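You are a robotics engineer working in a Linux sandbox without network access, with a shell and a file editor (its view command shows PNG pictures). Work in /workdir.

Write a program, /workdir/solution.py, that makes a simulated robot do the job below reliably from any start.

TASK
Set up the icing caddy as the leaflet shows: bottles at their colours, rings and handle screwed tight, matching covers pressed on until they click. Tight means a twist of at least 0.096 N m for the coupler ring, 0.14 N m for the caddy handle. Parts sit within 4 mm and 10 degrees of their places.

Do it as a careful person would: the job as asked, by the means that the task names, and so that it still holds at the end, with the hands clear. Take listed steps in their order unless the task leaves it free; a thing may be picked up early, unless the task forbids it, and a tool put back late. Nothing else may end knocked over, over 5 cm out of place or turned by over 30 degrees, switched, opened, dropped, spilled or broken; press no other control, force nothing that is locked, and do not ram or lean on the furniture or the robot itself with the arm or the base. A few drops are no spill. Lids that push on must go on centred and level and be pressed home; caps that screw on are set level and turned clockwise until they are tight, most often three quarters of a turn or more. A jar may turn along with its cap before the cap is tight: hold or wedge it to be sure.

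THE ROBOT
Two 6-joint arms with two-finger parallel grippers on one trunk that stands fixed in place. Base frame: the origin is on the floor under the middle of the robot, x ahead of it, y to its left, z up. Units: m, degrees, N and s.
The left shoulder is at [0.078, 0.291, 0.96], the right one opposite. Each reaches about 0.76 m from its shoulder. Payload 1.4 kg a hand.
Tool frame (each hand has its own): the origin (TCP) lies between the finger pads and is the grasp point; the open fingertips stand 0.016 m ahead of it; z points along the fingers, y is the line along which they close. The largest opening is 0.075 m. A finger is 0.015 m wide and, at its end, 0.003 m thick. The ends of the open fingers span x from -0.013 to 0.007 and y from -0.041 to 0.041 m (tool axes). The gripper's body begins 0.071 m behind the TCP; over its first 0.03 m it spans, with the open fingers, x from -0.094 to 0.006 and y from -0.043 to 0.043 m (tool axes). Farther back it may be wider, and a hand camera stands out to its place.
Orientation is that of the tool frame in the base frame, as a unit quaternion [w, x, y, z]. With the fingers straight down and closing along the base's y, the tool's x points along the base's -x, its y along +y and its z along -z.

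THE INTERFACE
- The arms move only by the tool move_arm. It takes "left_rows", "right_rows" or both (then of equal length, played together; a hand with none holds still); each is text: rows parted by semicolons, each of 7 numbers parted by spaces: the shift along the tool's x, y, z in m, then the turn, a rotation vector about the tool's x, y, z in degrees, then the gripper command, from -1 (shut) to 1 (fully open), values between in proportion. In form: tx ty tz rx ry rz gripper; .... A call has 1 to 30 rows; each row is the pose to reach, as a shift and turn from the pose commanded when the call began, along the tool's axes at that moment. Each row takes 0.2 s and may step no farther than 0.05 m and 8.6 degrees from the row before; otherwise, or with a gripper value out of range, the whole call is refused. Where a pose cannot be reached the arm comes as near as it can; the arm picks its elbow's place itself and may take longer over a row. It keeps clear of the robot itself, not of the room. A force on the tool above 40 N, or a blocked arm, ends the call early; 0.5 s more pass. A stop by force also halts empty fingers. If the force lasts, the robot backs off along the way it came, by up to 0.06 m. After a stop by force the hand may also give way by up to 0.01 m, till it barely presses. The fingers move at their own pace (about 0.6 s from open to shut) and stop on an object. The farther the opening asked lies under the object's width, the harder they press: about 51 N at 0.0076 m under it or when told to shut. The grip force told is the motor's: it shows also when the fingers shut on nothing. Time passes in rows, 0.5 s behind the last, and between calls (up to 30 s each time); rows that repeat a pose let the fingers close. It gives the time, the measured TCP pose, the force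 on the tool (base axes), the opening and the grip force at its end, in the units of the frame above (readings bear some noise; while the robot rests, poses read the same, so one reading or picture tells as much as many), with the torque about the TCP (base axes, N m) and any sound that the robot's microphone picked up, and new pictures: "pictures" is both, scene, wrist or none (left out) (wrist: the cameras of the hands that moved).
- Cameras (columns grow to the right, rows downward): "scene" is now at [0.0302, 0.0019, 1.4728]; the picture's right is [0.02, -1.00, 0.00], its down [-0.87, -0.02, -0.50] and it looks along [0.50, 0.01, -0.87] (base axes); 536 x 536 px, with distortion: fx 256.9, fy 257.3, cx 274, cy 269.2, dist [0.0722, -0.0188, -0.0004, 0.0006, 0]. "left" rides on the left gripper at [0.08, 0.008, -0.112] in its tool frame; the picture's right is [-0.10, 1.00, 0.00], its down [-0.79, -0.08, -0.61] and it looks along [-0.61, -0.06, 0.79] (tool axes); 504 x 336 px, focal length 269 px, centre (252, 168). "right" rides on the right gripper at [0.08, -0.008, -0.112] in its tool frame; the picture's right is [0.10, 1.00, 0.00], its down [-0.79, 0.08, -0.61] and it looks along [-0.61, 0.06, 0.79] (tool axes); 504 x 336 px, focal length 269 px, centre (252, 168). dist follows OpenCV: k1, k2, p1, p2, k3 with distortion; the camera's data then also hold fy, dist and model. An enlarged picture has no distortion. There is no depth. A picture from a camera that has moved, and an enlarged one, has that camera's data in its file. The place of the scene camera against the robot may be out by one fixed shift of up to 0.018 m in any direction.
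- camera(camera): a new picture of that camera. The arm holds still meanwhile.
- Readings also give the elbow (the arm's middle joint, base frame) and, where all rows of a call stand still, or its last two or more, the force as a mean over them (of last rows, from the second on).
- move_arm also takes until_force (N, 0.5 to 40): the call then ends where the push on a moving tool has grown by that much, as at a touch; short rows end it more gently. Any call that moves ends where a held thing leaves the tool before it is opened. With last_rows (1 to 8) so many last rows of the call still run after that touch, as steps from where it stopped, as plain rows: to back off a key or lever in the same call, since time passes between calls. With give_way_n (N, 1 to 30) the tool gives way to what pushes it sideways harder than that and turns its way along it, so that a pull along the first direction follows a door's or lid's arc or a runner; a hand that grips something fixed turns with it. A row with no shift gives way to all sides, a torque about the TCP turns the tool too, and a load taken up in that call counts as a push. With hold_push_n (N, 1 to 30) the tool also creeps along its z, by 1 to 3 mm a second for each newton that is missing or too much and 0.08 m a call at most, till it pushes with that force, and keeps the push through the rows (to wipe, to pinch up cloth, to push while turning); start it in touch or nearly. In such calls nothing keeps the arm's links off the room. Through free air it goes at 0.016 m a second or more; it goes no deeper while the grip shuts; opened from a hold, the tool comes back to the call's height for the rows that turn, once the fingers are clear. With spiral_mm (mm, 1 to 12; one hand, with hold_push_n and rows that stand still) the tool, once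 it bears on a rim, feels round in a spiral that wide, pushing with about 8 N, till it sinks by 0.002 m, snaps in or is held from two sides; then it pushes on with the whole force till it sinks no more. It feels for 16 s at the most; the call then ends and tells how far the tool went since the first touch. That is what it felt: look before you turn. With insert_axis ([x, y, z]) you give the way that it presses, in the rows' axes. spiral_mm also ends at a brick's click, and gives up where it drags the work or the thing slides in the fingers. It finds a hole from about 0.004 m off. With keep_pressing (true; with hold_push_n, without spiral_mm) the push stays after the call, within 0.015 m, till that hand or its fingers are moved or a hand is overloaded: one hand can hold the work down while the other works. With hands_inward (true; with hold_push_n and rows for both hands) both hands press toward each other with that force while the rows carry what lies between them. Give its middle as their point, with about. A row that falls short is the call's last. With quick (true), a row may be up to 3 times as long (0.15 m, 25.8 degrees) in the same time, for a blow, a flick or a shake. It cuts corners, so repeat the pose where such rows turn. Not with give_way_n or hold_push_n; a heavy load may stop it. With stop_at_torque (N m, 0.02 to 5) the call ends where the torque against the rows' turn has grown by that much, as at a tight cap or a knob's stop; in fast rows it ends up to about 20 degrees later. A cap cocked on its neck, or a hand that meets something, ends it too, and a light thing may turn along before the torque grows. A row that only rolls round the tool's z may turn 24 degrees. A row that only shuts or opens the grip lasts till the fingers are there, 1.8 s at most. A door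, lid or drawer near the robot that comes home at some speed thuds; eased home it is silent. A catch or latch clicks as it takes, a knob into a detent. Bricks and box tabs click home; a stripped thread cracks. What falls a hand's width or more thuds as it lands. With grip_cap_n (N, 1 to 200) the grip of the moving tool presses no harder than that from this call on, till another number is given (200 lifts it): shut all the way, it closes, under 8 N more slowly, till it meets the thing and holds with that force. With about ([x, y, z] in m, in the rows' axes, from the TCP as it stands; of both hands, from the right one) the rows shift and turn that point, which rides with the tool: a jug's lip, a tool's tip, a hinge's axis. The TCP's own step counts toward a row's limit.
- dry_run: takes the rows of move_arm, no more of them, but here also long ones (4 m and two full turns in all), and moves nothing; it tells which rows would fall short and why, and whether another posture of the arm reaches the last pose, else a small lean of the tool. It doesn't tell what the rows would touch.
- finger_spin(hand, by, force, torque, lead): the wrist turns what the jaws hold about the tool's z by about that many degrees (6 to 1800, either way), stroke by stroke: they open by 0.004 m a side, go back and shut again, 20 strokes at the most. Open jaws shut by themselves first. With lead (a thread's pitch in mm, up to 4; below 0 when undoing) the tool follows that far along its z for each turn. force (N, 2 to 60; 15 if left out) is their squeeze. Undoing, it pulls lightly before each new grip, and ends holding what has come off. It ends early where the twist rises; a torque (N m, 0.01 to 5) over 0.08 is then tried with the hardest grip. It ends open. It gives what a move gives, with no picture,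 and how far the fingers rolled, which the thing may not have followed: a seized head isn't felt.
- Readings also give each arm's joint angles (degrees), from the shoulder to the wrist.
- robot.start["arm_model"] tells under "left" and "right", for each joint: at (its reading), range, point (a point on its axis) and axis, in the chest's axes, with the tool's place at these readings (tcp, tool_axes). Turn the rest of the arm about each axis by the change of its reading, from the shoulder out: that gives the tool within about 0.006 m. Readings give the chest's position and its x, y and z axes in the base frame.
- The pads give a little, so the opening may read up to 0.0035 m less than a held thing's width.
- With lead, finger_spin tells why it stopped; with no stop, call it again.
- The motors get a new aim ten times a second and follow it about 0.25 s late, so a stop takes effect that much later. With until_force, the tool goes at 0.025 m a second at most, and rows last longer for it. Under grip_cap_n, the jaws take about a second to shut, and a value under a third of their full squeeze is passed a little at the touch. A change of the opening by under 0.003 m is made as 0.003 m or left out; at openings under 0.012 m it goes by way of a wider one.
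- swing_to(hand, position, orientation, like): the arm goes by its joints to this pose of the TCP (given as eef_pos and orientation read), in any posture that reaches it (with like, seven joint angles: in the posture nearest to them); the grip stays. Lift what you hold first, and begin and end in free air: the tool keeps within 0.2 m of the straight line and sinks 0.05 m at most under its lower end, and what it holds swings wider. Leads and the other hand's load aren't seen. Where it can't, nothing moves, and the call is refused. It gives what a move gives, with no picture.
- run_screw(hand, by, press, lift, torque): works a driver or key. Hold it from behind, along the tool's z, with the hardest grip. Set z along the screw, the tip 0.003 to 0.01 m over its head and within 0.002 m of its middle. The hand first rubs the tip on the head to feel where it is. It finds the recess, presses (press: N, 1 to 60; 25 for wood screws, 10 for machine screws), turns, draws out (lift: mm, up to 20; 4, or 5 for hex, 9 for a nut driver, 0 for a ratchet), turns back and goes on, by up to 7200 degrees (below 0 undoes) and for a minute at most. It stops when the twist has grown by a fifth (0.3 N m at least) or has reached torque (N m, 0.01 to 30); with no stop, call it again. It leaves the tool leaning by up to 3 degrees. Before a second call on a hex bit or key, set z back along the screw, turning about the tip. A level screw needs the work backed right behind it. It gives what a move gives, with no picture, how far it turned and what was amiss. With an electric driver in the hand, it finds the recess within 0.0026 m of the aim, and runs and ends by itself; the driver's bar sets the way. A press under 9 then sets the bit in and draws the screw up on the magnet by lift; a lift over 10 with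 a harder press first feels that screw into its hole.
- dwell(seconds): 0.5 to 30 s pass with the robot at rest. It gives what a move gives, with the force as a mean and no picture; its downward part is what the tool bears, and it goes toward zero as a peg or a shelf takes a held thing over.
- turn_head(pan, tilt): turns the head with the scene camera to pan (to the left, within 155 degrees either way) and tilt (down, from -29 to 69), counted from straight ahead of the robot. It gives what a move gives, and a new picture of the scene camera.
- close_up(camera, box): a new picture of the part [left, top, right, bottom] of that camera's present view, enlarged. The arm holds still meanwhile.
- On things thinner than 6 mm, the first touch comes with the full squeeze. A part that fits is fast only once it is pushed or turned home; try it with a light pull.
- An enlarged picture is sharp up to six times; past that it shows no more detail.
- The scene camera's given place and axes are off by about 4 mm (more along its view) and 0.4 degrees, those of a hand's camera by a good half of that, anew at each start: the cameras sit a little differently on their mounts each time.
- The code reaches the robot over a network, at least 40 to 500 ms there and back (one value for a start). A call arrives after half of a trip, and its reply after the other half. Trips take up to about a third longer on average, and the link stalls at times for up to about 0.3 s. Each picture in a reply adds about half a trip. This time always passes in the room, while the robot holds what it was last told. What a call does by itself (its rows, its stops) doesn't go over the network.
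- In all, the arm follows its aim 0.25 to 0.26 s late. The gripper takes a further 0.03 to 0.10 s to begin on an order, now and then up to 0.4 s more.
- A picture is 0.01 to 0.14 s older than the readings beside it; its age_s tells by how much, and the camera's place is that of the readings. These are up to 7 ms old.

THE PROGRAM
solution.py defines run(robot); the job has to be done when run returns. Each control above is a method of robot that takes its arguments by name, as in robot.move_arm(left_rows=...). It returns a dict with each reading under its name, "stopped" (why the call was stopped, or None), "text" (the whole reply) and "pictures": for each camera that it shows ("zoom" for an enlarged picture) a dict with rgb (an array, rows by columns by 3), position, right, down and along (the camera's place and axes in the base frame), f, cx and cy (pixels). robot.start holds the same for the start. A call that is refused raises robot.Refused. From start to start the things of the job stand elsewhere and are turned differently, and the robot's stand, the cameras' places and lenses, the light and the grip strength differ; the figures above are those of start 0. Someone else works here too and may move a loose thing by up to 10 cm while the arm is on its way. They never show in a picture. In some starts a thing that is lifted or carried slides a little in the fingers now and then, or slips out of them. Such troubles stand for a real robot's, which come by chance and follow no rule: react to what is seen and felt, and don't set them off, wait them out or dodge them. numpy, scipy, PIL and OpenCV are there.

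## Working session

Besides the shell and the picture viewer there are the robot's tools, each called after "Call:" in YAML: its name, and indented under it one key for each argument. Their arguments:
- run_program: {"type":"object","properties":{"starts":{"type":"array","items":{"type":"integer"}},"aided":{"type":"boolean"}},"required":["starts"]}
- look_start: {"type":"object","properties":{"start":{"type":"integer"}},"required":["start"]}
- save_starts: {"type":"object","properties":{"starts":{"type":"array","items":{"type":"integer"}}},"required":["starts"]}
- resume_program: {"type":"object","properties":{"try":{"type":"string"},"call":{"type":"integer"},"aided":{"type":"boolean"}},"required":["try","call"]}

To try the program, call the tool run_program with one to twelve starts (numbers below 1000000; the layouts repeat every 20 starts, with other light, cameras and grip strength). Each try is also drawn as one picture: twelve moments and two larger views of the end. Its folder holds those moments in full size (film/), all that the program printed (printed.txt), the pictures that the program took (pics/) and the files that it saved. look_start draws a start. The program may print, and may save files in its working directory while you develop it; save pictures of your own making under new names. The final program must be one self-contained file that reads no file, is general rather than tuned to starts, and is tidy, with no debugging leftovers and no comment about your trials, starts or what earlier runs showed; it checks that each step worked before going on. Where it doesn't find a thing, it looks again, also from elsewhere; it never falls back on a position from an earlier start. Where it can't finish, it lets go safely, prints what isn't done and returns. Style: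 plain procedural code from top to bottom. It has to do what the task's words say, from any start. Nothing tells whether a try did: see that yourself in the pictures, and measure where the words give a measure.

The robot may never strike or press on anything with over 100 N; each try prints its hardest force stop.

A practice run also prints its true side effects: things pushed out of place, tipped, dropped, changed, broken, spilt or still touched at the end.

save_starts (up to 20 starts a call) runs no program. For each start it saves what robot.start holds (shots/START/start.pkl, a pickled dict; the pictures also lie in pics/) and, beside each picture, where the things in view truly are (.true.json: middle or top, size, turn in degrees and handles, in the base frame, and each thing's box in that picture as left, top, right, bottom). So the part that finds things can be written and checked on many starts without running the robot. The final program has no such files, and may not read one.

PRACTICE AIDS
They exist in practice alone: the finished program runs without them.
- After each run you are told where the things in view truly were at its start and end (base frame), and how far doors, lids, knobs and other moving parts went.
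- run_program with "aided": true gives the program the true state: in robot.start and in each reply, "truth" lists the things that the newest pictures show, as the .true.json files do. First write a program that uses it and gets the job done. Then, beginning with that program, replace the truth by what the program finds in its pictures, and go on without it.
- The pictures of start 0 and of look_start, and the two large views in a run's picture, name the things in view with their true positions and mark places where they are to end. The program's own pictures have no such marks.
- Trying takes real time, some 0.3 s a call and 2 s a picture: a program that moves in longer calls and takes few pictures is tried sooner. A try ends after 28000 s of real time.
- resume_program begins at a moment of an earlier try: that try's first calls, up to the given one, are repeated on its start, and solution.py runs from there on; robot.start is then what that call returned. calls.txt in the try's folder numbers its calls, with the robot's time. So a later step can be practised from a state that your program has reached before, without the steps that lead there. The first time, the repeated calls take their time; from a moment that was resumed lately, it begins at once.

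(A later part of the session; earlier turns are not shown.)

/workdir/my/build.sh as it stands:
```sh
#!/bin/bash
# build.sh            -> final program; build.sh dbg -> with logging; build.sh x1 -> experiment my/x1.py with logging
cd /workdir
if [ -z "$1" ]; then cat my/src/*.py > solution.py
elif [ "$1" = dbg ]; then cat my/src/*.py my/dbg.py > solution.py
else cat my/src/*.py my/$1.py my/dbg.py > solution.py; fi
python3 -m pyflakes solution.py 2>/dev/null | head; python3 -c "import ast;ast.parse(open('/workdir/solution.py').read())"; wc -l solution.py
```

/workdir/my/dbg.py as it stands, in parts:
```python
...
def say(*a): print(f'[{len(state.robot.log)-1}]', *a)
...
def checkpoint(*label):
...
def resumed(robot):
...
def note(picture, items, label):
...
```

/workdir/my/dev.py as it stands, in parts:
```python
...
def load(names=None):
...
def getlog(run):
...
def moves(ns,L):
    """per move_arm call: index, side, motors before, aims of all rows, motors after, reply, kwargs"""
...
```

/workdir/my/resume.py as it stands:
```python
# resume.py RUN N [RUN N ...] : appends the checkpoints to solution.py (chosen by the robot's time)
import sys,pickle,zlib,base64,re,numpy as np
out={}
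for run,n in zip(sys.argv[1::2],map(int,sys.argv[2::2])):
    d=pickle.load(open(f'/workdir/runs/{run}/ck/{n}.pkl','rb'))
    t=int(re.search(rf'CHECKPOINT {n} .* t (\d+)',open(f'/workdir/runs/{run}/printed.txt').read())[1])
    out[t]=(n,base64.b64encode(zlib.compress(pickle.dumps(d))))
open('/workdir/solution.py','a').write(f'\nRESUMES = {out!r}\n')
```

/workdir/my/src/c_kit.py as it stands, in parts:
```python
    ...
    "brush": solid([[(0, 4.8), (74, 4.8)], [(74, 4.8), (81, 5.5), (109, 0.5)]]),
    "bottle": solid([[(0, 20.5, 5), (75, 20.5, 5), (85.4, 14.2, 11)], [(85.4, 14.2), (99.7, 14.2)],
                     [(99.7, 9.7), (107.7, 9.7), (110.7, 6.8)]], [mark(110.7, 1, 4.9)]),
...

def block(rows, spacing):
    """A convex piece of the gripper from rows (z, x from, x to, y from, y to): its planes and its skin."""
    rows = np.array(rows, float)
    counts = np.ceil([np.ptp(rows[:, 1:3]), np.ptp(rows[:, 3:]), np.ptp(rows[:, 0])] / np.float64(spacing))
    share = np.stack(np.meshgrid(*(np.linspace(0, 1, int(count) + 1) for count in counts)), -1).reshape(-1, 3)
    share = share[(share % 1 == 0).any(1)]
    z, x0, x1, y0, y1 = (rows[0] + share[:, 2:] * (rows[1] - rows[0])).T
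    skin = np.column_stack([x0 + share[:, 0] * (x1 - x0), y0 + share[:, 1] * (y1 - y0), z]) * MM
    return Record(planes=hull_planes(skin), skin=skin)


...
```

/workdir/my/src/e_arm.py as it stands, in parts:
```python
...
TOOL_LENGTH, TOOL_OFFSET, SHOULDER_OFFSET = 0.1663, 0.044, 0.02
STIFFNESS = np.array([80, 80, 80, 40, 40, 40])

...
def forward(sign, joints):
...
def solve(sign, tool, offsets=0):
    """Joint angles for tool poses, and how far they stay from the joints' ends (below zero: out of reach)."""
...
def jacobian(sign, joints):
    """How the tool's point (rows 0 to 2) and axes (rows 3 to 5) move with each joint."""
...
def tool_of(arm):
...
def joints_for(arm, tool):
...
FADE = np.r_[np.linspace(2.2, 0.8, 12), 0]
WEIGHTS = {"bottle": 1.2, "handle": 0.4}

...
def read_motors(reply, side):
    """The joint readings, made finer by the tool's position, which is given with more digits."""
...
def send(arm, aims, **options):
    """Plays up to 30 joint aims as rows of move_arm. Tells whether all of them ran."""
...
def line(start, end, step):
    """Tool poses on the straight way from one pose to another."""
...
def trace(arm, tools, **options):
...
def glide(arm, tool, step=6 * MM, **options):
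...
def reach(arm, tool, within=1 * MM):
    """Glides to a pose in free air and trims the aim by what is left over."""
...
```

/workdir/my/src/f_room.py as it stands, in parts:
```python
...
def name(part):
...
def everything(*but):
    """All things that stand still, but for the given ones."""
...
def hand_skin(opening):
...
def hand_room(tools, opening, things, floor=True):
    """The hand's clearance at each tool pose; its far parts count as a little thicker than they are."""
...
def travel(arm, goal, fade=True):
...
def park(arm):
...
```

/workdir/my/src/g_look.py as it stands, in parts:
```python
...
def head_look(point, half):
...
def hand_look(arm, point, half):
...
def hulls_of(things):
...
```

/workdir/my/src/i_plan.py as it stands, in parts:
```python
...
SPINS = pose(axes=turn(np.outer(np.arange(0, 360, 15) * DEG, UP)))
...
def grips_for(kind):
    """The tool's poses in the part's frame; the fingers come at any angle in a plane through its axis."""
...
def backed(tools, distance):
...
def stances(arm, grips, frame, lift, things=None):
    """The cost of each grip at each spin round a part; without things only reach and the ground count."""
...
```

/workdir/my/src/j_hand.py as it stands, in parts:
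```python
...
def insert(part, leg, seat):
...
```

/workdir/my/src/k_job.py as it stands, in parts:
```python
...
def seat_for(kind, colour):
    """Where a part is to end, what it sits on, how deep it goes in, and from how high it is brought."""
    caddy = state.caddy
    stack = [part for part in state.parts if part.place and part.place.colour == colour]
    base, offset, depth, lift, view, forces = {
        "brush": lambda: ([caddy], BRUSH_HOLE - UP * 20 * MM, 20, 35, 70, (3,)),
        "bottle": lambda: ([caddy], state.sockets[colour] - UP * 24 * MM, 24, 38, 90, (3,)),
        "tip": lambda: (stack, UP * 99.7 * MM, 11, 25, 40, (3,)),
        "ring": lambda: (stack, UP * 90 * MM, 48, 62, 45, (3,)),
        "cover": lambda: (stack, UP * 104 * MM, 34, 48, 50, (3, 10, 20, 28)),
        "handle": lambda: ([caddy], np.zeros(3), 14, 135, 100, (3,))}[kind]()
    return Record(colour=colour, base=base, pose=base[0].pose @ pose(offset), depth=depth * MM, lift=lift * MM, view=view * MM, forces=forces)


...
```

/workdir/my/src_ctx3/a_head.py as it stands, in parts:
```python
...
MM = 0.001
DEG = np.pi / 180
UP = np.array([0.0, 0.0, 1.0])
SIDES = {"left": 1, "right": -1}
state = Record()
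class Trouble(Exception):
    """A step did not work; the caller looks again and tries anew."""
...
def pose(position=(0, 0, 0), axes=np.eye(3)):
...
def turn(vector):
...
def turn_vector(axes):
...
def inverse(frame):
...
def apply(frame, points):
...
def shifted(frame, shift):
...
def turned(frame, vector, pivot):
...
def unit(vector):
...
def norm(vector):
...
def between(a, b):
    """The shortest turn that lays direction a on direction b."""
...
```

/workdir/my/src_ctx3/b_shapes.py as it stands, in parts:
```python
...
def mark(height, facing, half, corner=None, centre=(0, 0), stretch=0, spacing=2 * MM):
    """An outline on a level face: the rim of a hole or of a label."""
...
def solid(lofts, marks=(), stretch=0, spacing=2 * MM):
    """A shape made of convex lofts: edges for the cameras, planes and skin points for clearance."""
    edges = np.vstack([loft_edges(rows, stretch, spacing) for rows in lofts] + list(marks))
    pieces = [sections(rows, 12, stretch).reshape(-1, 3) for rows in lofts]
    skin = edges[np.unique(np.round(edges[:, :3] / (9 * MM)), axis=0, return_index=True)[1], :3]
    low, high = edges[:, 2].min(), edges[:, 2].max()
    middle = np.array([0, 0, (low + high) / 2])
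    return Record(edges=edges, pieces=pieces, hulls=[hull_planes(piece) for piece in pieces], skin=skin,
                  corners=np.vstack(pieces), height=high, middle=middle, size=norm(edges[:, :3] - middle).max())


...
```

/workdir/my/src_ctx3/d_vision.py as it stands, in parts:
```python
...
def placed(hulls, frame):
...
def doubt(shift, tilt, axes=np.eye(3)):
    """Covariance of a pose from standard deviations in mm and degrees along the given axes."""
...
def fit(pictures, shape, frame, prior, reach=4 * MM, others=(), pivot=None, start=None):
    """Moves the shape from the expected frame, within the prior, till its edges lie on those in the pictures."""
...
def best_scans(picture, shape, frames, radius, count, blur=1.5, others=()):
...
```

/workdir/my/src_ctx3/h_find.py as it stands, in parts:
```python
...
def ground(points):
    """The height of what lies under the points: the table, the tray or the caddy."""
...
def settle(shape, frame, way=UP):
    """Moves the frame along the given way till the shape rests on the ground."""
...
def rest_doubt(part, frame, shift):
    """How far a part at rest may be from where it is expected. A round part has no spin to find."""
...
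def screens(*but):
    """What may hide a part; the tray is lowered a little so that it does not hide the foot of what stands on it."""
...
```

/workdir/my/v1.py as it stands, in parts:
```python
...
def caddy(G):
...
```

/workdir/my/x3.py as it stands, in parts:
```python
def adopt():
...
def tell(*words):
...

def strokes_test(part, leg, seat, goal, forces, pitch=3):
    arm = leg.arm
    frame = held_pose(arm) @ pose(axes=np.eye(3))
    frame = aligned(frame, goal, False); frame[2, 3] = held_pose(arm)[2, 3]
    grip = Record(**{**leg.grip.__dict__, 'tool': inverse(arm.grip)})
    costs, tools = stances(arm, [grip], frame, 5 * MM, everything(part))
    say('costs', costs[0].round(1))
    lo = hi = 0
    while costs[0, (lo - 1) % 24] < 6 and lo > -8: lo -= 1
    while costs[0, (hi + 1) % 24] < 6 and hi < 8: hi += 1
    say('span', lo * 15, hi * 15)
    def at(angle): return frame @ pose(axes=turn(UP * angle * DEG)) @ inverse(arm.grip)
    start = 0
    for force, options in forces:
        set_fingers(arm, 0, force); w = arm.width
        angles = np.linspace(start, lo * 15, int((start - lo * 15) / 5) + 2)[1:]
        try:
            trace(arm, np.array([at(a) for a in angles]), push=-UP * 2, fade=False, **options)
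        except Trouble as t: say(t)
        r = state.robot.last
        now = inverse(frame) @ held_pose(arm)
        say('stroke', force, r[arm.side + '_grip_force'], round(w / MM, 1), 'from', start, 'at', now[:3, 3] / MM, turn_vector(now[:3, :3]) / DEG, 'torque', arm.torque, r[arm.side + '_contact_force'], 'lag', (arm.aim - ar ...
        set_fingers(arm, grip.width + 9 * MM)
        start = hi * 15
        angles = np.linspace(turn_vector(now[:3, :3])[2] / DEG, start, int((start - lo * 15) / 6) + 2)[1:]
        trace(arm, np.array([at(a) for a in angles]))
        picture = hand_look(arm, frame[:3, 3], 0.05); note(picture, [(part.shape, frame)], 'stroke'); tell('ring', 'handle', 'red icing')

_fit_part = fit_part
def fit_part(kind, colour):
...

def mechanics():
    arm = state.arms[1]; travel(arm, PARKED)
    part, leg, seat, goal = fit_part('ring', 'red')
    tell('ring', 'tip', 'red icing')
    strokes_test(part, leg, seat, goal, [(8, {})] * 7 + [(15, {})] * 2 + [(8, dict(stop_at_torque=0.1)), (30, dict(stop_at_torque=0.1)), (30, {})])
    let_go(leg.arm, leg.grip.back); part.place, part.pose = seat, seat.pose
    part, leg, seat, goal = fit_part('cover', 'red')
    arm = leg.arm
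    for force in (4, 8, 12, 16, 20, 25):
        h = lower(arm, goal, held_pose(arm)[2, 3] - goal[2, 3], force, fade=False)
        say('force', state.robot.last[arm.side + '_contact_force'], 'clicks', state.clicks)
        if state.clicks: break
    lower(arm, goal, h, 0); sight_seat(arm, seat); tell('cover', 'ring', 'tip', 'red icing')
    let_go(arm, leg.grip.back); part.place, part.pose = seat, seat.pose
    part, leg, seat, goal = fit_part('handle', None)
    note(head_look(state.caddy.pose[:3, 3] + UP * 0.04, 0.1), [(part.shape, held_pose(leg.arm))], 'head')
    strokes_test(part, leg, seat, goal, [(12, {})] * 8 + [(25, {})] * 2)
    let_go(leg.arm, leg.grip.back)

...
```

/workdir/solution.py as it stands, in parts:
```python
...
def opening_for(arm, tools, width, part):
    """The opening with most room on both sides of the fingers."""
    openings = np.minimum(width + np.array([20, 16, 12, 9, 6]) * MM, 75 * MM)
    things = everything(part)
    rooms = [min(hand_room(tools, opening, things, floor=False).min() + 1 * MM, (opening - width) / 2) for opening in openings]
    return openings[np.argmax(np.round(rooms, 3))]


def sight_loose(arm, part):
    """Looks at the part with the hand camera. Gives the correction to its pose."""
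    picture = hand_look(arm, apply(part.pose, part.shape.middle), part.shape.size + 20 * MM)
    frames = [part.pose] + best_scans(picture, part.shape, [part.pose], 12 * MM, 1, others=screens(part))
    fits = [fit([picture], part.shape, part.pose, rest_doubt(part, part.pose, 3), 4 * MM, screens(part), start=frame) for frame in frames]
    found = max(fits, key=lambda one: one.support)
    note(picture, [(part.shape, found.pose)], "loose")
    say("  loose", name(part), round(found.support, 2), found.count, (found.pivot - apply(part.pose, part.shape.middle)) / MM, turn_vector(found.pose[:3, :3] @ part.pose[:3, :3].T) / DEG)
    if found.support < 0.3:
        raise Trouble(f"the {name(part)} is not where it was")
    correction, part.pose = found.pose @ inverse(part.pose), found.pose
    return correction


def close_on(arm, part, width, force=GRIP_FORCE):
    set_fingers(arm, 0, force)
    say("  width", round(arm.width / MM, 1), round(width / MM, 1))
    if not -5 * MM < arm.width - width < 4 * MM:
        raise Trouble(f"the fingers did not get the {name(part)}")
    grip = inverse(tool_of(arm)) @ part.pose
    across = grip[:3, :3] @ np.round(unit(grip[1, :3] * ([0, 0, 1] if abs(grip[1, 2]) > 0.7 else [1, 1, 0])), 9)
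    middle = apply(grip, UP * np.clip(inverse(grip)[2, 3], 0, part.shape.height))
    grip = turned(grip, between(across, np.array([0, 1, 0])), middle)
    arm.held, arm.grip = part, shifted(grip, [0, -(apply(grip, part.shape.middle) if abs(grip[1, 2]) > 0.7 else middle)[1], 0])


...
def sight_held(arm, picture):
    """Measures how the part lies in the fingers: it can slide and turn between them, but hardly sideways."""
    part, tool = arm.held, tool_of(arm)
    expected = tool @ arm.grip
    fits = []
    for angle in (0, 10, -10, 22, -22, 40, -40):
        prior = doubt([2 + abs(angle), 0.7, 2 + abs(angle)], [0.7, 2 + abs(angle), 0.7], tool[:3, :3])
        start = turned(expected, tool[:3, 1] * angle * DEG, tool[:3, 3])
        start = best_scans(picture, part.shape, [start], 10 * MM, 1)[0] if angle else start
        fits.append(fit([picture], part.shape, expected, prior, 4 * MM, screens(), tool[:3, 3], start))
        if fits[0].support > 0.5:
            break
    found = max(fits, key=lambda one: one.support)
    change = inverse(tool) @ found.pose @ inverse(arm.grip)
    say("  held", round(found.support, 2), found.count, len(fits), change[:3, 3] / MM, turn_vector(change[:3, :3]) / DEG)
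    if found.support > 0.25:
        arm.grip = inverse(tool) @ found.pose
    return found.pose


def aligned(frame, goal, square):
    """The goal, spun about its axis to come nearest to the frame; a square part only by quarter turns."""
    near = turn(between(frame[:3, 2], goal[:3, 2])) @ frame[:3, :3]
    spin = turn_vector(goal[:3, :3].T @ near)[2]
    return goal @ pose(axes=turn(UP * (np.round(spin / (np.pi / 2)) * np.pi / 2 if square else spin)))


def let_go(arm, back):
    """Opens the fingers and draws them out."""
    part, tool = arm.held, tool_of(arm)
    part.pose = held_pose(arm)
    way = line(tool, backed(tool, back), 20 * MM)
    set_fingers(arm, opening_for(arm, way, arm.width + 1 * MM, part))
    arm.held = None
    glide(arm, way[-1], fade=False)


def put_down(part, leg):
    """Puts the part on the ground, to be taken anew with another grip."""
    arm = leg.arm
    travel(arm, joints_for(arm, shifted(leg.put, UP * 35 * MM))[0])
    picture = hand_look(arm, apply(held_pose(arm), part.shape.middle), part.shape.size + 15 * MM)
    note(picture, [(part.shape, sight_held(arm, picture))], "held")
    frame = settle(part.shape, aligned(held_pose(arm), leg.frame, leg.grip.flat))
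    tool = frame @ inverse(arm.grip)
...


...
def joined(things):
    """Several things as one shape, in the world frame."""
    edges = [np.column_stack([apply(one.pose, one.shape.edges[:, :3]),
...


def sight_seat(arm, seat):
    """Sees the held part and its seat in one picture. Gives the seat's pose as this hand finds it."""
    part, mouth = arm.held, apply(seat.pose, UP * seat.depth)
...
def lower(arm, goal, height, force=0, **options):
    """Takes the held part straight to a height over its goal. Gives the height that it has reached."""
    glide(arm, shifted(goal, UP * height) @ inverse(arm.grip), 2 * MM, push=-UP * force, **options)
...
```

View /workdir/tmp/m.png

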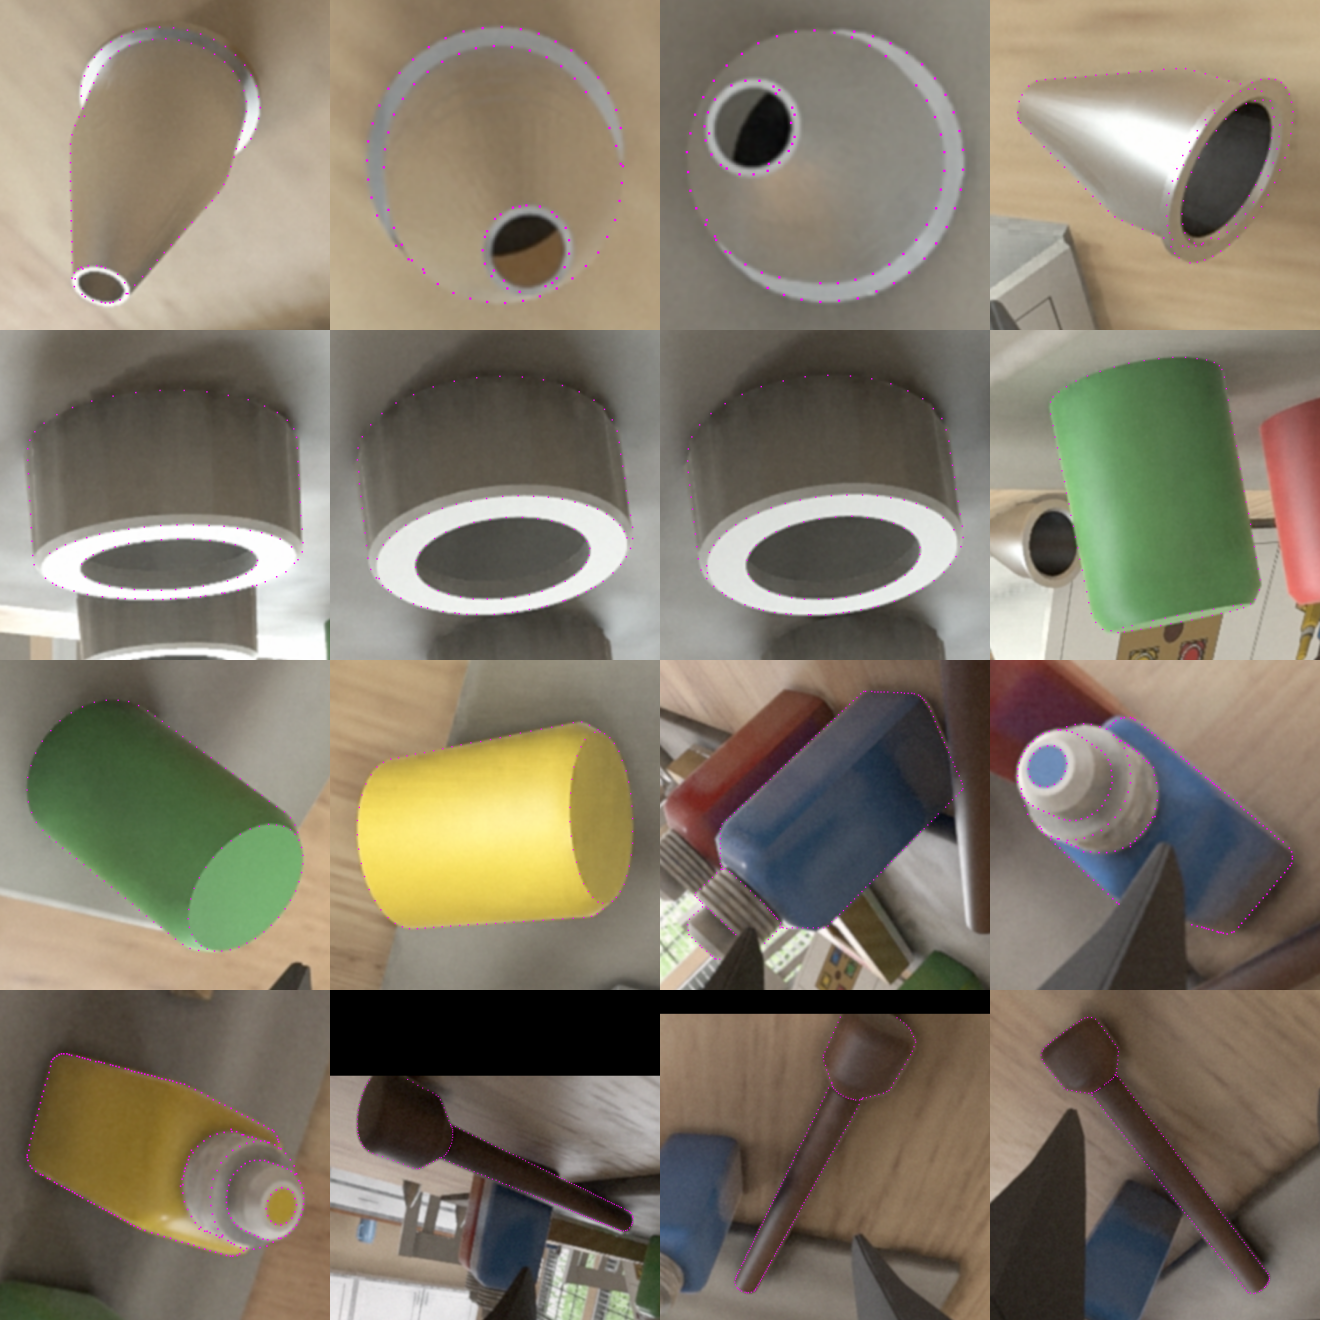

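```bash
cd /workdir && cat > my/t3.py <<'EOF'
import sys; sys.path.insert(0,'/workdir/my')
from dev import *
g=load('abce'); globals().update(g)
rows=[]
for run in ('013_start7','013_start19','015_start1'):
    L=getlog(run)
    for m in moves(g,L):
        if m['stop']: break
        s=m['side']; r=m['r']; q=read_motors(r,s); J=jacobian(SIDES[s],q)
        w=np.r_[r.get(s+'_mean force',r[s+'_contact_force']),r[s+'_ft_torque']]
        rows.append(np.r_[m['aims'][-1]-q,-w@J])
R=np.array(rows); print(len(R))
for j in range(6):
    A=np.column_stack([R[:,j],np.ones(len(R))]); c=np.linalg.lstsq(A,R[:,6+j],rcond=None)[0]; print(j,c,(R[:,6+j]-A@c).std(),R[:,6+j].std(), np.degrees(R[:,j].std()))
# pushes of run 018
L=getlog('018_start7'); ck=pickle.load(open('runs/013_start7/ck/277.pkl','rb'))
aim={a.side:forward(a.sign,a.aim) for a in ck['arms']}
for i,(n,k,r) in enumerate(L):
    if n=='move_arm':
        s='left' if 'left_rows' in k else 'right'; row=np.array(k[s+'_rows'].split(';')[-1].split(),float); aim[s]=aim[s]@pose(row[:3],turn(row[3:6]*DEG))
        if 137<=i<=145 or i in (52,62,72):
            q=read_motors(r,s); J=jacobian(SIDES[s],q); w=np.r_[r.get(s+'_mean force',r[s+'_contact_force']),r[s+'_ft_torque']]; lag=solve(SIDES[s],aim[s])[0]-q
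            print(i,(lag/DEG).round(2),(-w@J).round(2),(-w@J/lag).round(0))
EOF
python3 my/t3.py
```

```text
Traceback (most recent call last):
  File "/workdir/my/t3.py", line 7, in <module>
    for m in moves(g,L):
             ~~~~~^^^^^
  File "/workdir/my/dev.py", line 61, in moves
    g=ns; aim={s:g['read_tool'](L[0][2],s) for s in g['SIDES']}; q={s:g['solve'](g['SIDES'][s],aim[s])[0] for s in aim}; out=[]
                 ~^^^^^^^^^^^^^
KeyError: 'read_tool'
```

```bash
cd /workdir && python3 - <<'EOF'
s=open('my/dev.py').read()
s=s.replace("    g=ns; aim={s:","    g=dict(ns); g['read_tool']=lambda r,s: g['forward'](g['SIDES'][s],g['read_motors'](r,s)); aim={s:")
open('my/dev.py','w').write(s)
EOF
python3 my/t3.py
```

```text
533
0 [37.7315  0.0287] 0.34832993500929793 0.38994072139054575 0.2661520307036477
1 [36.3577  0.0034] 0.7055380120114714 0.9402181292863072 0.979371663646853
2 [57.2878  0.0591] 0.5189733389821646 0.8489332526513205 0.6719221233313044
3 [-0.868  -0.0319] 0.4716725046616143 0.4718223990631669 0.7850339823222648
4 [9.5557 0.0116] 0.1345354987665448 0.188439668134473 0.791146684347139
5 [ 3.0543 -0.0016] 0.072090971217167 0.07414266241466921 0.32493329863406845
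52 [-0.4   1.9  -1.39  1.85  0.51  0.35] [ 0.85 -0.12 -1.25 -1.27 -0.29  0.21] [-122.   -4.   52.  -39.  -33.   34.]
62 [-0.27  1.73 -1.15  1.76  0.8   0.56] [ 0.4   0.44 -0.55 -0.8  -0.18  0.13] [-86.  15.  28. -26. -13.  14.]
72 [-0.36  1.92 -1.35  1.95  0.49  0.66] [ 0.54  0.09 -1.1  -1.23 -0.28  0.21] [-86.   3.  47. -36. -32.  18.]
137 [-0.49  0.73 -0.1   1.34  0.26  0.08] [ 0.3   0.11 -0.37 -0.31 -0.09  0.02] [-35.   8. 213. -13. -21.  16.]
139 [-0.5   1.34  0.73  1.24  0.68  0.12] [-0.35  2.06  0.97  0.15  0.14 -0.04] [ 41.  88.  76.   7.  12. -18.]
140 [-0.51  2.97  1.43  3.16  0.66 -0.01] [ 0.48  4.64  2.82  0.85 -0.06  0.07] [ -54.   90.  113.   15.   -5. -272.]
141 [-0.52  4.67  2.17  4.74  0.82 -0.07] [0.42 6.08 3.5  0.98 0.02 0.03] [-46.  75.  92.  12.   1. -28.]
142 [-0.4   6.28  2.93  6.66  1.52  0.14] [-0.1   8.2   4.38  1.13  0.17 -0.01] [15. 75. 86. 10.  6. -5.]
143 [-0.41  6.86  4.05 11.33  2.04 -0.13] [-0.07  9.14  5.91  2.18  0.19 -0.04] [ 9. 76. 84. 11.  5. 18.]
144 [-0.51  7.9   4.73 16.33  2.71 -0.45] [ 0.21 11.64  7.46  2.99  0.24 -0.06] [-24.  84.  90.  10.   5.   7.]
145 [-0.5   0.35 -0.22  2.53  0.5   0.13] [ 0.2   0.23  0.33  0.24 -0.05 -0.01] [-22.  38. -86.   5.  -6.  -4.]
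```

```bash
cd /workdir
python3 - <<'EOF'
p='my/src/e_arm.py'; s=open(p).read()
s=s.replace('[80, 80, 80, 40, 40, 40]','[80, 80, 80, 10, 10, 10]').replace('{"bottle": 1.2, "handle": 0.4}','{"bottle": 0.6, "handle": 0.25}')
open(p,'w').write(s)
p='my/src/c_kit.py'; s=open(p).read()
a=s.index('    "bottle": solid'); b=s.index('}\n\n\ndef block')
s=s[:a]+'''    "bottle": solid([[(0, 19.4, 4.6), (1.3, 20.35, 5.6), (75.3, 20.35, 5.6), (85.8, 14.3, 11.1)], [(85.8, 14.4), (99.7, 14.4)],
                     [(99.7, 9.6), (107.8, 9.6), (110.7, 6.5)]], [mark(110.7, 1, 4.9)]),
    "tip": solid([[(1.6, 11.9), (13.3, 11.9), (37.9, 3.9)]],
                 [mark(1.6, 1, 13.8), mark(37.9, 1, 3.4), mark(0, -1, 13.8), mark(0, -1, 10.5)]),
    "ring": solid([[(0, 18.8), (15.4, 18.8), (16.5, 17.8)]], [mark(16.5, 1, 17.8), mark(16.5, 1, 12.35), mark(0, -1, 15)]),
    "cover": solid([[(0, 15.5), (37, 15.5), (40, 13.5)]], [mark(40, 1, 13.5), mark(0, -1, 13.5)]),
    "handle": solid([[(0, 7.45), (134.4, 7.45)], [(134.4, 7.45), (142.7, 15.25), (158, 15.25), (160.4, 14.3), (162, 11.7)]]),
'''+s[b:]
open(p,'w').write(s)
p='my/src/b_shapes.py'; s=open(p).read()
s=s.replace('''    middle = np.array([0, 0, (low + high) / 2])
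''','''    middle, corners = np.array([0, 0, (low + high) / 2]), edges[ConvexHull(edges[:, :3]).vertices, :3]
''')
open('/tmp/b_unused.py','w').write(s)
EOF
cat > my/src/j_hand.py <<'EOF'
# ---------------------------------------------------------------- taking and putting

GRIP_FORCE = 35


def set_fingers(arm, opening, force=GRIP_FORCE):
    arm.opening = opening
    send(arm, arm.aim[None], grip_cap_n=force)


def opening_for(tools, width, part):
    """The opening with most room on both sides of the fingers."""
    openings = np.minimum(width + np.array([20, 16, 12, 9, 6]) * MM, 75 * MM)
    things = everything(part)
    rooms = [min(hand_room(tools, opening, things, floor=False).min() + 1 * MM, (opening - width) / 2) for opening in openings]
    return openings[np.argmax(np.round(rooms, 3))]


def sight_part(arm, part):
    """Looks at a part with the hand camera. Gives its pose as this hand finds it."""
    shape, others = part.shape, screens(part)
    picture = hand_look(arm, apply(part.pose, shape.middle), shape.size + 20 * MM)
    frames = [part.pose] + best_scans(picture, shape, [part.pose], 12 * MM, 1, others=others)
    prior = rest_doubt(part, part.pose, 3) + doubt([0, 0, 2], 0)
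    found = max((fit([picture], shape, part.pose, prior, 4 * MM, others, start=frame) for frame in frames),
                key=lambda one: one.support)
    note(picture, [(part.shape, found.pose)], "part")
    say("  part", name(part), round(found.support, 2), found.count, (found.pivot - apply(part.pose, part.shape.middle)) / MM, turn_vector(found.pose[:3, :3] @ part.pose[:3, :3].T) / DEG)
    if found.support < 0.42:
        raise Trouble(f"the {name(part)} is not where it was")
    return found.pose


def approach(arm, part, tool, grip):
    """Brings the open fingers round the part, after a close look at it. Gives the part's pose."""
    set_fingers(arm, opening_for(line(backed(tool, grip.back), tool, 20 * MM), grip.width, part))
    travel(arm, joints_for(arm, backed(tool, grip.back))[0])
    frame = sight_part(arm, part)
    rise = (apply(frame, part.shape.middle) - apply(part.pose, part.shape.middle))[2]
    tool = frame @ inverse(part.pose) @ tool
    skin = apply(tool, hand_skin(arm.opening))
    tool = shifted(tool, UP * max((ground(skin) + rise - skin[:, 2]).max() + 1.5 * MM, 0))
    arm.retreat = backed(tool, grip.back)
    reach(arm, tool, 1.5 * MM)
    return frame


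def squeeze(arm, part, width, force=GRIP_FORCE):
    set_fingers(arm, 0, force)
    say("  width", round(arm.width / MM, 1), round(width / MM, 1))
    if not -5 * MM < arm.width - width < 4 * MM:
        raise Trouble(f"the fingers did not get the {name(part)}")


def centred(shape, grip):
    """The part's pose in the tool's frame, once the fingers have pushed it into the middle between them."""
    by_ends = abs(grip[1, 2]) > 0.7
    across = grip[:3, :3] @ unit(grip[1, :3] * ([0, 0, 1] if by_ends else [1, 1, 0]))
    point = apply(grip, shape.middle if by_ends else UP * np.clip(inverse(grip)[2, 3], 0, shape.height))
    return shifted(turned(grip, between(across, np.array([0, 1, 0])), point), [0, -point[1], 0])


def pick(part, leg):
    arm = leg.arm
    frame = approach(arm, part, leg.pick, leg.grip)
    grip = centred(part.shape, inverse(tool_of(arm)) @ frame)
    squeeze(arm, part, leg.grip.width)
    arm.held, arm.grip, arm.retreat = part, grip, None
    glide(arm, shifted(tool_of(arm), UP * 35 * MM), fade=False)


def held_pose(arm):
    return tool_of(arm) @ arm.grip


def sight_held(arm, picture):
    """Measures how the part lies in the fingers: it can slide and turn between them, but hardly sideways."""
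    part, tool = arm.held, tool_of(arm)
    expected = tool @ arm.grip
    fits = []
    for angle in (0, 10, -10, 22, -22, 40, -40):
        prior = doubt([2 + abs(angle), 0.7, 2 + abs(angle)], [0.7, 2 + abs(angle), 0.7], tool[:3, :3])
        start = turned(expected, tool[:3, 1] * angle * DEG, tool[:3, 3])
        start = best_scans(picture, part.shape, [start], 10 * MM, 1)[0] if angle else start
        fits.append(fit([picture], part.shape, expected, prior, 4 * MM, screens(), tool[:3, 3], start))
        if fits[0].support > 0.55:
            break
    found = max(fits, key=lambda one: one.support)
    change = inverse(tool) @ found.pose @ inverse(arm.grip)
    say("  held", round(found.support, 2), found.count, len(fits), change[:3, 3] / MM, turn_vector(change[:3, :3]) / DEG)
    if found.support > 0.3:
        arm.grip = inverse(tool) @ found.pose
    return found.pose


def aligned(frame, goal, square):
    """The goal, spun about its axis to come nearest to the frame; a square part only by quarter turns."""
    near = turn(between(frame[:3, 2], goal[:3, 2])) @ frame[:3, :3]
    spin = turn_vector(goal[:3, :3].T @ near)[2]
    return goal @ pose(axes=turn(UP * (np.round(spin / (np.pi / 2)) * np.pi / 2 if square else spin)))


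def let_go(arm, back):
    """Opens the fingers and draws them out."""
    part, tool = arm.held, tool_of(arm)
    part.pose = held_pose(arm)
    way = line(tool, backed(tool, back), 20 * MM)
    arm.held, arm.retreat = None, way[-1]
    set_fingers(arm, opening_for(way, arm.width + 1 * MM, part))
    withdraw(arm)


def withdraw(arm):
    tool, arm.retreat, arm.push = arm.retreat, None, np.zeros(3)
    glide(arm, tool)


def put_down(part, leg):
    """Puts the part on the ground, to be taken anew with another grip."""
    arm = leg.arm
    travel(arm, joints_for(arm, shifted(leg.put, UP * 35 * MM))[0])
    picture = hand_look(arm, apply(held_pose(arm), part.shape.middle), part.shape.size + 15 * MM)
    note(picture, [(part.shape, sight_held(arm, picture))], "held")
    frame = settle(part.shape, aligned(held_pose(arm), leg.frame, leg.grip.flat))
    tool = frame @ inverse(arm.grip)
    reach(arm, shifted(tool, UP * 6 * MM), 2 * MM)
    glide(arm, tool, 2 * MM, push=-UP * 0.8)
    say("  put", (tool_of(arm) - tool)[:3, 3] / MM)
    let_go(arm, leg.grip.back)
    part.pose = settle(part.shape, part.pose)


# ---------------------------------------------------------------- fitting a part

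def joined(things):
    """Several things as one shape, in the world frame."""
    edges = [np.column_stack([apply(one.pose, one.shape.edges[:, :3]),
                              (one.shape.edges[:, 3:12].reshape(-1, 3) @ one.pose[:3, :3].T).reshape(-1, 9),
                              one.shape.edges[:, 12]]) for one in things]
    return Record(edges=np.vstack(edges), hulls=hulls_of(things))


def sight_seat(arm, seat):
    """Sees the held part and its seat in one picture. Gives the seat's pose as this hand finds it."""
    part, mouth = arm.held, apply(seat.pose, UP * seat.depth)
    foot = held_pose(arm)[:3, 3]
    picture = hand_look(arm, (foot + mouth) / 2 + UP * min(part.shape.height, 0.06) / 4, seat.view)
    frame = sight_held(arm, picture)
    if part.kind == "handle":
        picture, tool = head_look(mouth + UP * 40 * MM, 0.08), tool_of(arm)
        found = fit([picture], part.shape, frame, doubt([1.5, 1.5, 0.3], 1), 4 * MM, screens(), tool[:3, 3])
        say("  head", round(found.support, 2), found.count, (found.pose - frame)[:3, 3] / MM)
        if found.support > 0.4:
            frame, arm.grip = found.pose, inverse(tool) @ found.pose
    shape, others = joined(seat.base), screens(*seat.base) + placed(part.shape.hulls, frame)
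    found = fit([picture], shape, np.eye(4), doubt(2, 0.4), 3.5 * MM, others, mouth)
    note(picture, [(part.shape, frame), (shape, found.pose)], "seat")
    say("  seat", round(found.support, 2), found.count, (found.pivot - mouth) / MM, turn_vector(found.pose[:3, :3]) / DEG)
    return shifted(seat.pose, found.pivot - mouth if found.support > 0.3 else np.zeros(3))


def lower(arm, goal, height, force=0, **options):
    """Takes the held part straight to a height over its goal. Gives the height that it has reached."""
    glide(arm, shifted(goal, UP * height) @ inverse(arm.grip), 2 * MM, push=-UP * force, **options)
    say("  lower", round(height / MM, 1), force, (held_pose(arm) - goal)[:3, 3] / MM, arm.torque)
    return held_pose(arm)[2, 3] - goal[2, 3]


def insert(part, leg, seat):
    arm = leg.arm
    travel(arm, joints_for(arm, shifted(leg.put, UP * seat.lift))[0])
    for _ in range(2):
        goal = aligned(held_pose(arm), sight_seat(arm, seat), leg.grip.flat)
        reach(arm, shifted(goal, UP * (seat.depth + 5 * MM)) @ inverse(arm.grip))
    lower(arm, goal, max(seat.depth - 7 * MM, 0))
    lower(arm, goal, 0, 1.5)
    sight_seat(arm, seat)
    return goal


# ---------------------------------------------------------------- screwing

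PITCH = 3.2 * MM


def orbit(arm, frame, tool, start, end, sink=0, **options):
    """Carries the tool, given in the frame, round that frame's axis from one spin to another."""
    share = np.linspace(0, 1, int(abs(end - start) / (6 * DEG)) + 2)[1:, None]
    trace(arm, frame @ pose(-UP * sink * share, turn(UP * (start + share * (end - start)))) @ tool, **options)


def free_turns(arm, grips, part, frame):
    """For each grip and spin, how far the hand can go clockwise round the part from there."""
    near = [Record(tool=grip.tool, width=grip.width + 3 * MM, back=5 * MM, flat=False) for grip in grips]
    free = stances(arm, near, frame, 5 * MM, everything(part))[0] < 1.8
    steps = np.cumprod([np.roll(free, k, axis=1) for k in range(len(SPINS))], axis=0).sum(0)
    return (steps - 1) * 2 * np.pi / len(SPINS)


def screw(part, forces):
    grips = [grip for grip in grips_for(part.kind) if grip.fitting and grip.cost < 1.3 and grip.tool[0, 2] > -0.01]
    spans = np.array([free_turns(arm, grips, part, part.pose) for arm in state.arms])
    merit = np.minimum(spans, 200 * DEG) - np.array([[30 * DEG * grip.cost] for grip in grips])
    side, index, spin = np.unravel_index(merit.argmax(), merit.shape)
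    arm, grip, first, span = state.arms[side], grips[index], spin * 2 * np.pi / len(SPINS), spans[side, index, spin]
    park(state.arms[1 - side])
    start = first - span / 2
    say("SCREW", arm.side, round(np.arcsin(grip.tool[0, 2]) / DEG), span / DEG)
    frame = approach(arm, part, part.pose @ pose(axes=turn(UP * start)) @ grip.tool, grip)
    opening, total = min(arm.opening, grip.width + 14 * MM), 0
    for force, angle, sinks in forces:
        end = max(first - span, start - angle * DEG)
        squeeze(arm, part, grip.width, force)
        sink = PITCH * (start - end) / (2 * np.pi) * sinks
        orbit(arm, frame, grip.tool, start, end, sink, push=-UP * 1.5, fade=False)
        total += start - end
        r = state.robot.last; J = jacobian(arm.sign, arm.motors)
        say('stroke', force, r[arm.side + '_grip_force'], round(total / DEG), 'at', (inverse(frame) @ tool_of(arm) @ inverse(grip.tool))[:3, 3] / MM, 'torque', arm.torque, r[arm.side + '_contact_force'], 'lag', (arm.aim - arm.motors) / DEG)
        frame = shifted(frame, -UP * sink)
        set_fingers(arm, opening)
        arm.push = np.zeros(3)
        orbit(arm, frame, grip.tool, end, first)
        start = first
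        part.pose = frame
        try:
            frame[2, 3] = sight_part(arm, part)[2, 3]
        except Trouble:
            pass
        tell('ring', 'handle', 'red icing')
    orbit(arm, frame, grip.tool, start, first - span / 2, fade=False)
    arm.retreat = backed(tool_of(arm), grip.back)
    withdraw(arm)
EOF
python3 - <<'EOF'
p='/workdir/my/src/k_job.py'; s=open(p).read()
s=s.replace('''"cover": lambda: (stack, UP * 104 * MM, 34, 48, 50''','''"cover": lambda: (stack, UP * 104 * MM, 34, 48, 50''').replace('''np.zeros(3), 14, 135, 100''','''np.zeros(3), 14, 135, 100''')
open(p,'w').write(s)
s=open('/workdir/my/x3.py').read()
a=s.index('def strokes_test'); b=s.index('_fit_part = fit_part'); c=s.index('def mechanics'); 
s=s[:a]+s[b:c]+'''
def find(kind, colour): return [p for p in state.parts if p.kind == kind and p.place and p.place.colour == colour][0]

def cover_test():
    part, leg, seat, goal = fit_part('cover', 'red')
    arm = leg.arm
    for force in (4, 7, 10, 13, 16, 19, 22):
        h = lower(arm, goal, held_pose(arm)[2, 3] - goal[2, 3], force)
        say('force', state.robot.last[arm.side + '_contact_force'], 'clicks', state.clicks)
        if state.clicks or norm((held_pose(arm) - goal)[:2, 3]) > 0.007: break
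    lower(arm, goal, h, 0); sight_seat(arm, seat); tell('cover', 'ring', 'tip', 'red icing')
    let_go(arm, leg.grip.back); part.place, part.pose = seat, seat.pose

def handle_test():
    part, leg, seat, goal = fit_part('handle', None)
    arm = leg.arm
    h = held_pose(arm)[2, 3] - goal[2, 3]
    frame = shifted(goal, UP * h)
    span = free_turns(arm, [Record(tool=inverse(arm.grip), width=leg.grip.width)], part, frame)[0, 0]
    orbit(arm, frame, inverse(arm.grip), 0, -span, push=-UP * 2)
    say('first', span / DEG, (held_pose(arm) - goal)[:3, 3] / MM, arm.torque); sight_seat(arm, seat)
    let_go(arm, leg.grip.back); part.place, part.pose = seat, frame
    note(head_look(state.caddy.pose[:3, 3] + UP * 0.04, 0.1), [(part.shape, part.pose)], 'head')
    checkpoint('screw handle')
    screw(part, [(10, 300, 1)] * 12 + [(16, 60, 0), (25, 60, 0), (50, 60, 0), (10, 60, 0)])

def run(robot):
    resumed(robot); adopt()
    ring = find('ring', 'red')
    screw(ring, [(8, 300, 1)] * 5 + [(12, 60, 0)])
    cover_test()
    handle_test()
    checkpoint('strip')
    screw(ring, [(8, 60, 0), (16, 60, 0), (25, 60, 0), (50, 60, 0), (8, 60, 0)])
'''
open('/workdir/my/x4.py','w').write(s)
EOF
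my/build.sh x4 && python3 my/resume.py 018_start7 384
```

```text
1506 solution.py
```

Call:
resume_program:
  try: "018_start7"
  call: 384
  aided: true

```text
start 7: the program ran to its end; ended at 890 s after 31 calls; force stops 0; side effects: icing ring blue is still touched; picture: runs/019_start7/film.png
truly, at the start (base frame, m): red icing bottle middle [0.353, 0.148, 0.809], turned -90.0 degrees; icing tip middle [0.437, -0.131, 0.785], turned -6.0 degrees; yellow icing bottle middle [0.53, 0.26, 0.821], turned -90.0 degrees; icing tip middle [0.322, -0.203, 0.773], turned -29.0 degrees; green icing bottle middle [0.53, 0.18, 0.821], turned -90.0 degrees; icing tip middle [0.685, -0.211, 0.764], turned -67.0 degrees; blue icing bottle middle [0.345, 0.218, 0.809], turned -175.0 degrees; icing tip middle [0.415, -0.28, 0.785], turned -90.0 degrees; tip brush middle [0.53, 0.33, 0.82], turned -90.0 degrees; coupler ring middle [0.485, -0.1, 0.774], turned -90.0 degrees; red tip cover middle [0.555, -0.22, 0.786], turned -90.0 degrees; coupler ring middle [0.485, -0.16, 0.774], turned -90.0 degrees; yellow tip cover middle [0.607, -0.125, 0.781], turned 0.0 degrees; coupler ring middle [0.44, -0.219, 0.774], turned 159.0 degrees; green tip cover middle [0.555, -0.28, 0.786], turned -90.0 degrees; coupler ring middle [0.485, -0.28, 0.774], turned -90.0 degrees
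truly, at the end (base frame, m): red icing bottle middle [0.519, 0.067, 0.832], turned -90.0 degrees; icing tip middle [0.437, -0.131, 0.785], turned -6.0 degrees; yellow icing bottle middle [0.517, -0.013, 0.829], turned -90.0 degrees; icing tip middle [0.522, 0.059, 0.895], turned 3.0 degrees; green icing bottle middle [0.432, 0.073, 0.829], turned 180.0 degrees; icing tip middle [0.685, -0.211, 0.764], turned -67.0 degrees; blue icing bottle middle [0.432, -0.013, 0.829], turned 180.0 degrees; icing tip middle [0.415, -0.28, 0.785], turned -90.0 degrees; tip brush middle [0.407, 0.03, 0.828], turned -121.0 degrees; coupler ring middle [0.485, -0.1, 0.774], turned -90.0 degrees; red tip cover middle [0.555, -0.22, 0.786], turned -90.0 degrees; coupler ring middle [0.485, -0.16, 0.774], turned -90.0 degrees; yellow tip cover middle [0.607, -0.125, 0.781], turned 0.0 degrees; coupler ring middle [0.499, -0.225, 0.774], turned 158.0 degrees; green tip cover middle [0.555, -0.28, 0.786], turned -90.0 degrees; coupler ring middle [0.521, 0.062, 0.872], turned 2.0 degrees
[2] SCREW left 30 150.0
[6]   part ring 0.65 91 [-2.06  1.11  0.8 ] [-0.09 -0.01 -0.  ]
[8]   reach 1 [-0.01  0.52 -0.34] 0.19
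[9]   width 37.2 37.4
[10] stroke 8 8.6 75 at [ 2.02  0.68 -0.46] torque [ 0.   -0.05  0.03] [-5.1, 2.4, 0.6] lag [-0.1   1.78 -1.17  1.52 -0.58 -0.89]
[14]   part ring 0.72 94 [ 0.47 -1.77 -0.53] [-0.02  0.07  0.  ]
[14]    TRUTH [('red icing bottle', [0.517, 0.072, 0.829], -94.0, 0), ('coupler ring', [0.517, 0.072, 0.871], 141.0, 0)]
[15]   width 37.0 37.4
[17] stroke 8 5.6 225 at [ 1.86 -1.06 -0.6 ] torque [0.02 0.03 0.15] [1.6, -0.3, 2.0] lag [ 0.01  1.11  0.06  0.77  0.21 -1.08]
[21]   part ring 0.72 92 [ 0.15 -1.58  0.16] [-0.01  0.09  0.  ]
[21]    TRUTH [('red icing bottle', [0.517, 0.072, 0.829], -94.0, 0), ('coupler ring', [0.517, 0.072, 0.87], -2.0, 0)]
[22]   width 37.6 37.4
[24] stroke 8 8.1 375 at [ 2.28  0.79 -2.83] torque [ 0.05 -0.02  0.16] [4.3, -1.5, 3.3] lag [ 0.    0.36  1.11  0.01 -0.38 -0.99]
[28]   part ring 0.72 90 [ 0.5  -1.54  1.34] [-0.    0.07  0.  ]
[28]    TRUTH [('red icing bottle', [0.517, 0.072, 0.829], -94.0, 0), ('coupler ring', [0.517, 0.072, 0.87], -2.0, 0)]
[29]   width 37.6 37.4
  [31] STOP stopped in row 6 (left hand): the held thing left the tool; the commanded pose is now the measured one []
Traceback (most recent call last):
  File "solution.py", line 1481, in run
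    try: _run(logged)
         ~~~~^^^^^^^^
  File "solution.py", line 1446, in run
    screw(ring, [(8, 300, 1)] * 5 + [(12, 60, 0)])
    ~~~~~^^^^^^^^^^^^^^^^^^^^^^^^^^^^^^^^^^^^^^^^^
  File "solution.py", line 1316, in screw
    orbit(arm, frame, grip.tool, start, end, sink, push=-UP * 1.5, fade=False)
    ~~~~~^^^^^^^^^^^^^^^^^^^^^^^^^^^^^^^^^^^^^^^^^^^^^^^^^^^^^^^^^^^^^^^^^^^^^
  File "solution.py", line 1290, in orbit
    trace(arm, frame @ pose(-UP * sink * share, turn(UP * (start + share * (end - start)))) @ tool, **options)
    ~~~~~^^^^^^^^^^^^^^^^^^^^^^^^^^^^^^^^^^^^^^^^^^^^^^^^^^^^^^^^^^^^^^^^^^^^^^^^^^^^^^^^^^^^^^^^^^^^^^^^^^^^^
  File "solution.py", line 548, in trace
    raise Trouble(f"the {arm.side} hand was stopped")
<run_path>.Trouble: the left hand was stopped

real time 159 robot 158 calls 32 sim 889.8
```

```bash
cd /workdir
python3 - <<'EOF'
p='/workdir/my/src/j_hand.py'; s=open(p).read()
a=s.index("    opening, total = min(arm.opening"); b=s.index("    orbit(arm, frame, grip.tool, start, first - span / 2")
s=s[:a]+'''    opening, total = min(arm.opening, grip.width + 14 * MM), 0
    for force, piece, most, limit in forces:
        goal = total + most * DEG
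        tight = False
        while total < goal and not tight:
            squeeze(arm, part, grip.width, force)
            stop = max(first - span, start - (goal - total) - 1e-6)
            for end in np.linspace(start, stop, int((start - stop) / (piece * DEG) + 1.9))[1:]:
                sink = PITCH * (start - end) / (2 * np.pi)
                orbit(arm, frame, grip.tool, start, end, sink, fade=False)
                frame, total, start = shifted(frame, -UP * sink), total + start - end, end
                r = state.robot.last
                say('stroke', force, r[arm.side + '_grip_force'], round(total / DEG), 'at', (inverse(frame) @ tool_of(arm) @ inverse(grip.tool))[:3, 3] / MM, 'torque', arm.torque, r[arm.side + '_contact_force'])
                if arm.torque[2] > limit:
                    tight = True
                    break
            set_fingers(arm, opening)
            orbit(arm, frame, grip.tool, start, first)
            start = first
            part.pose = frame
            try:
                frame[2, 3] = sight_part(arm, part)[2, 3]
            except Trouble:
                pass
            tell('ring', 'handle', 'red icing')
'''+s[b:]
open(p,'w').write(s)
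p='/workdir/my/x4.py'; s=open(p).read()
s=s.replace("[(8, 300, 1)] * 5 + [(12, 60, 0)]","[(16, 45, 500, 0.2)]").replace("[(10, 300, 1)] * 12 + [(16, 60, 0), (25, 60, 0), (50, 60, 0), (10, 60, 0)]","[(20, 45, 1800, 0.22), (30, 15, 30, 9), (50, 15, 30, 9), (10, 15, 30, 9)]")
s=s.replace("[(8, 60, 0), (16, 60, 0), (25, 60, 0), (50, 60, 0), (8, 60, 0)]","[(f, 15, 30, 9) for f in (16, 25, 35, 50, 8)]")
open(p,'w').write(s)
EOF
my/build.sh x4 && python3 my/resume.py 018_start7 384
```

```text
1511 solution.py
```

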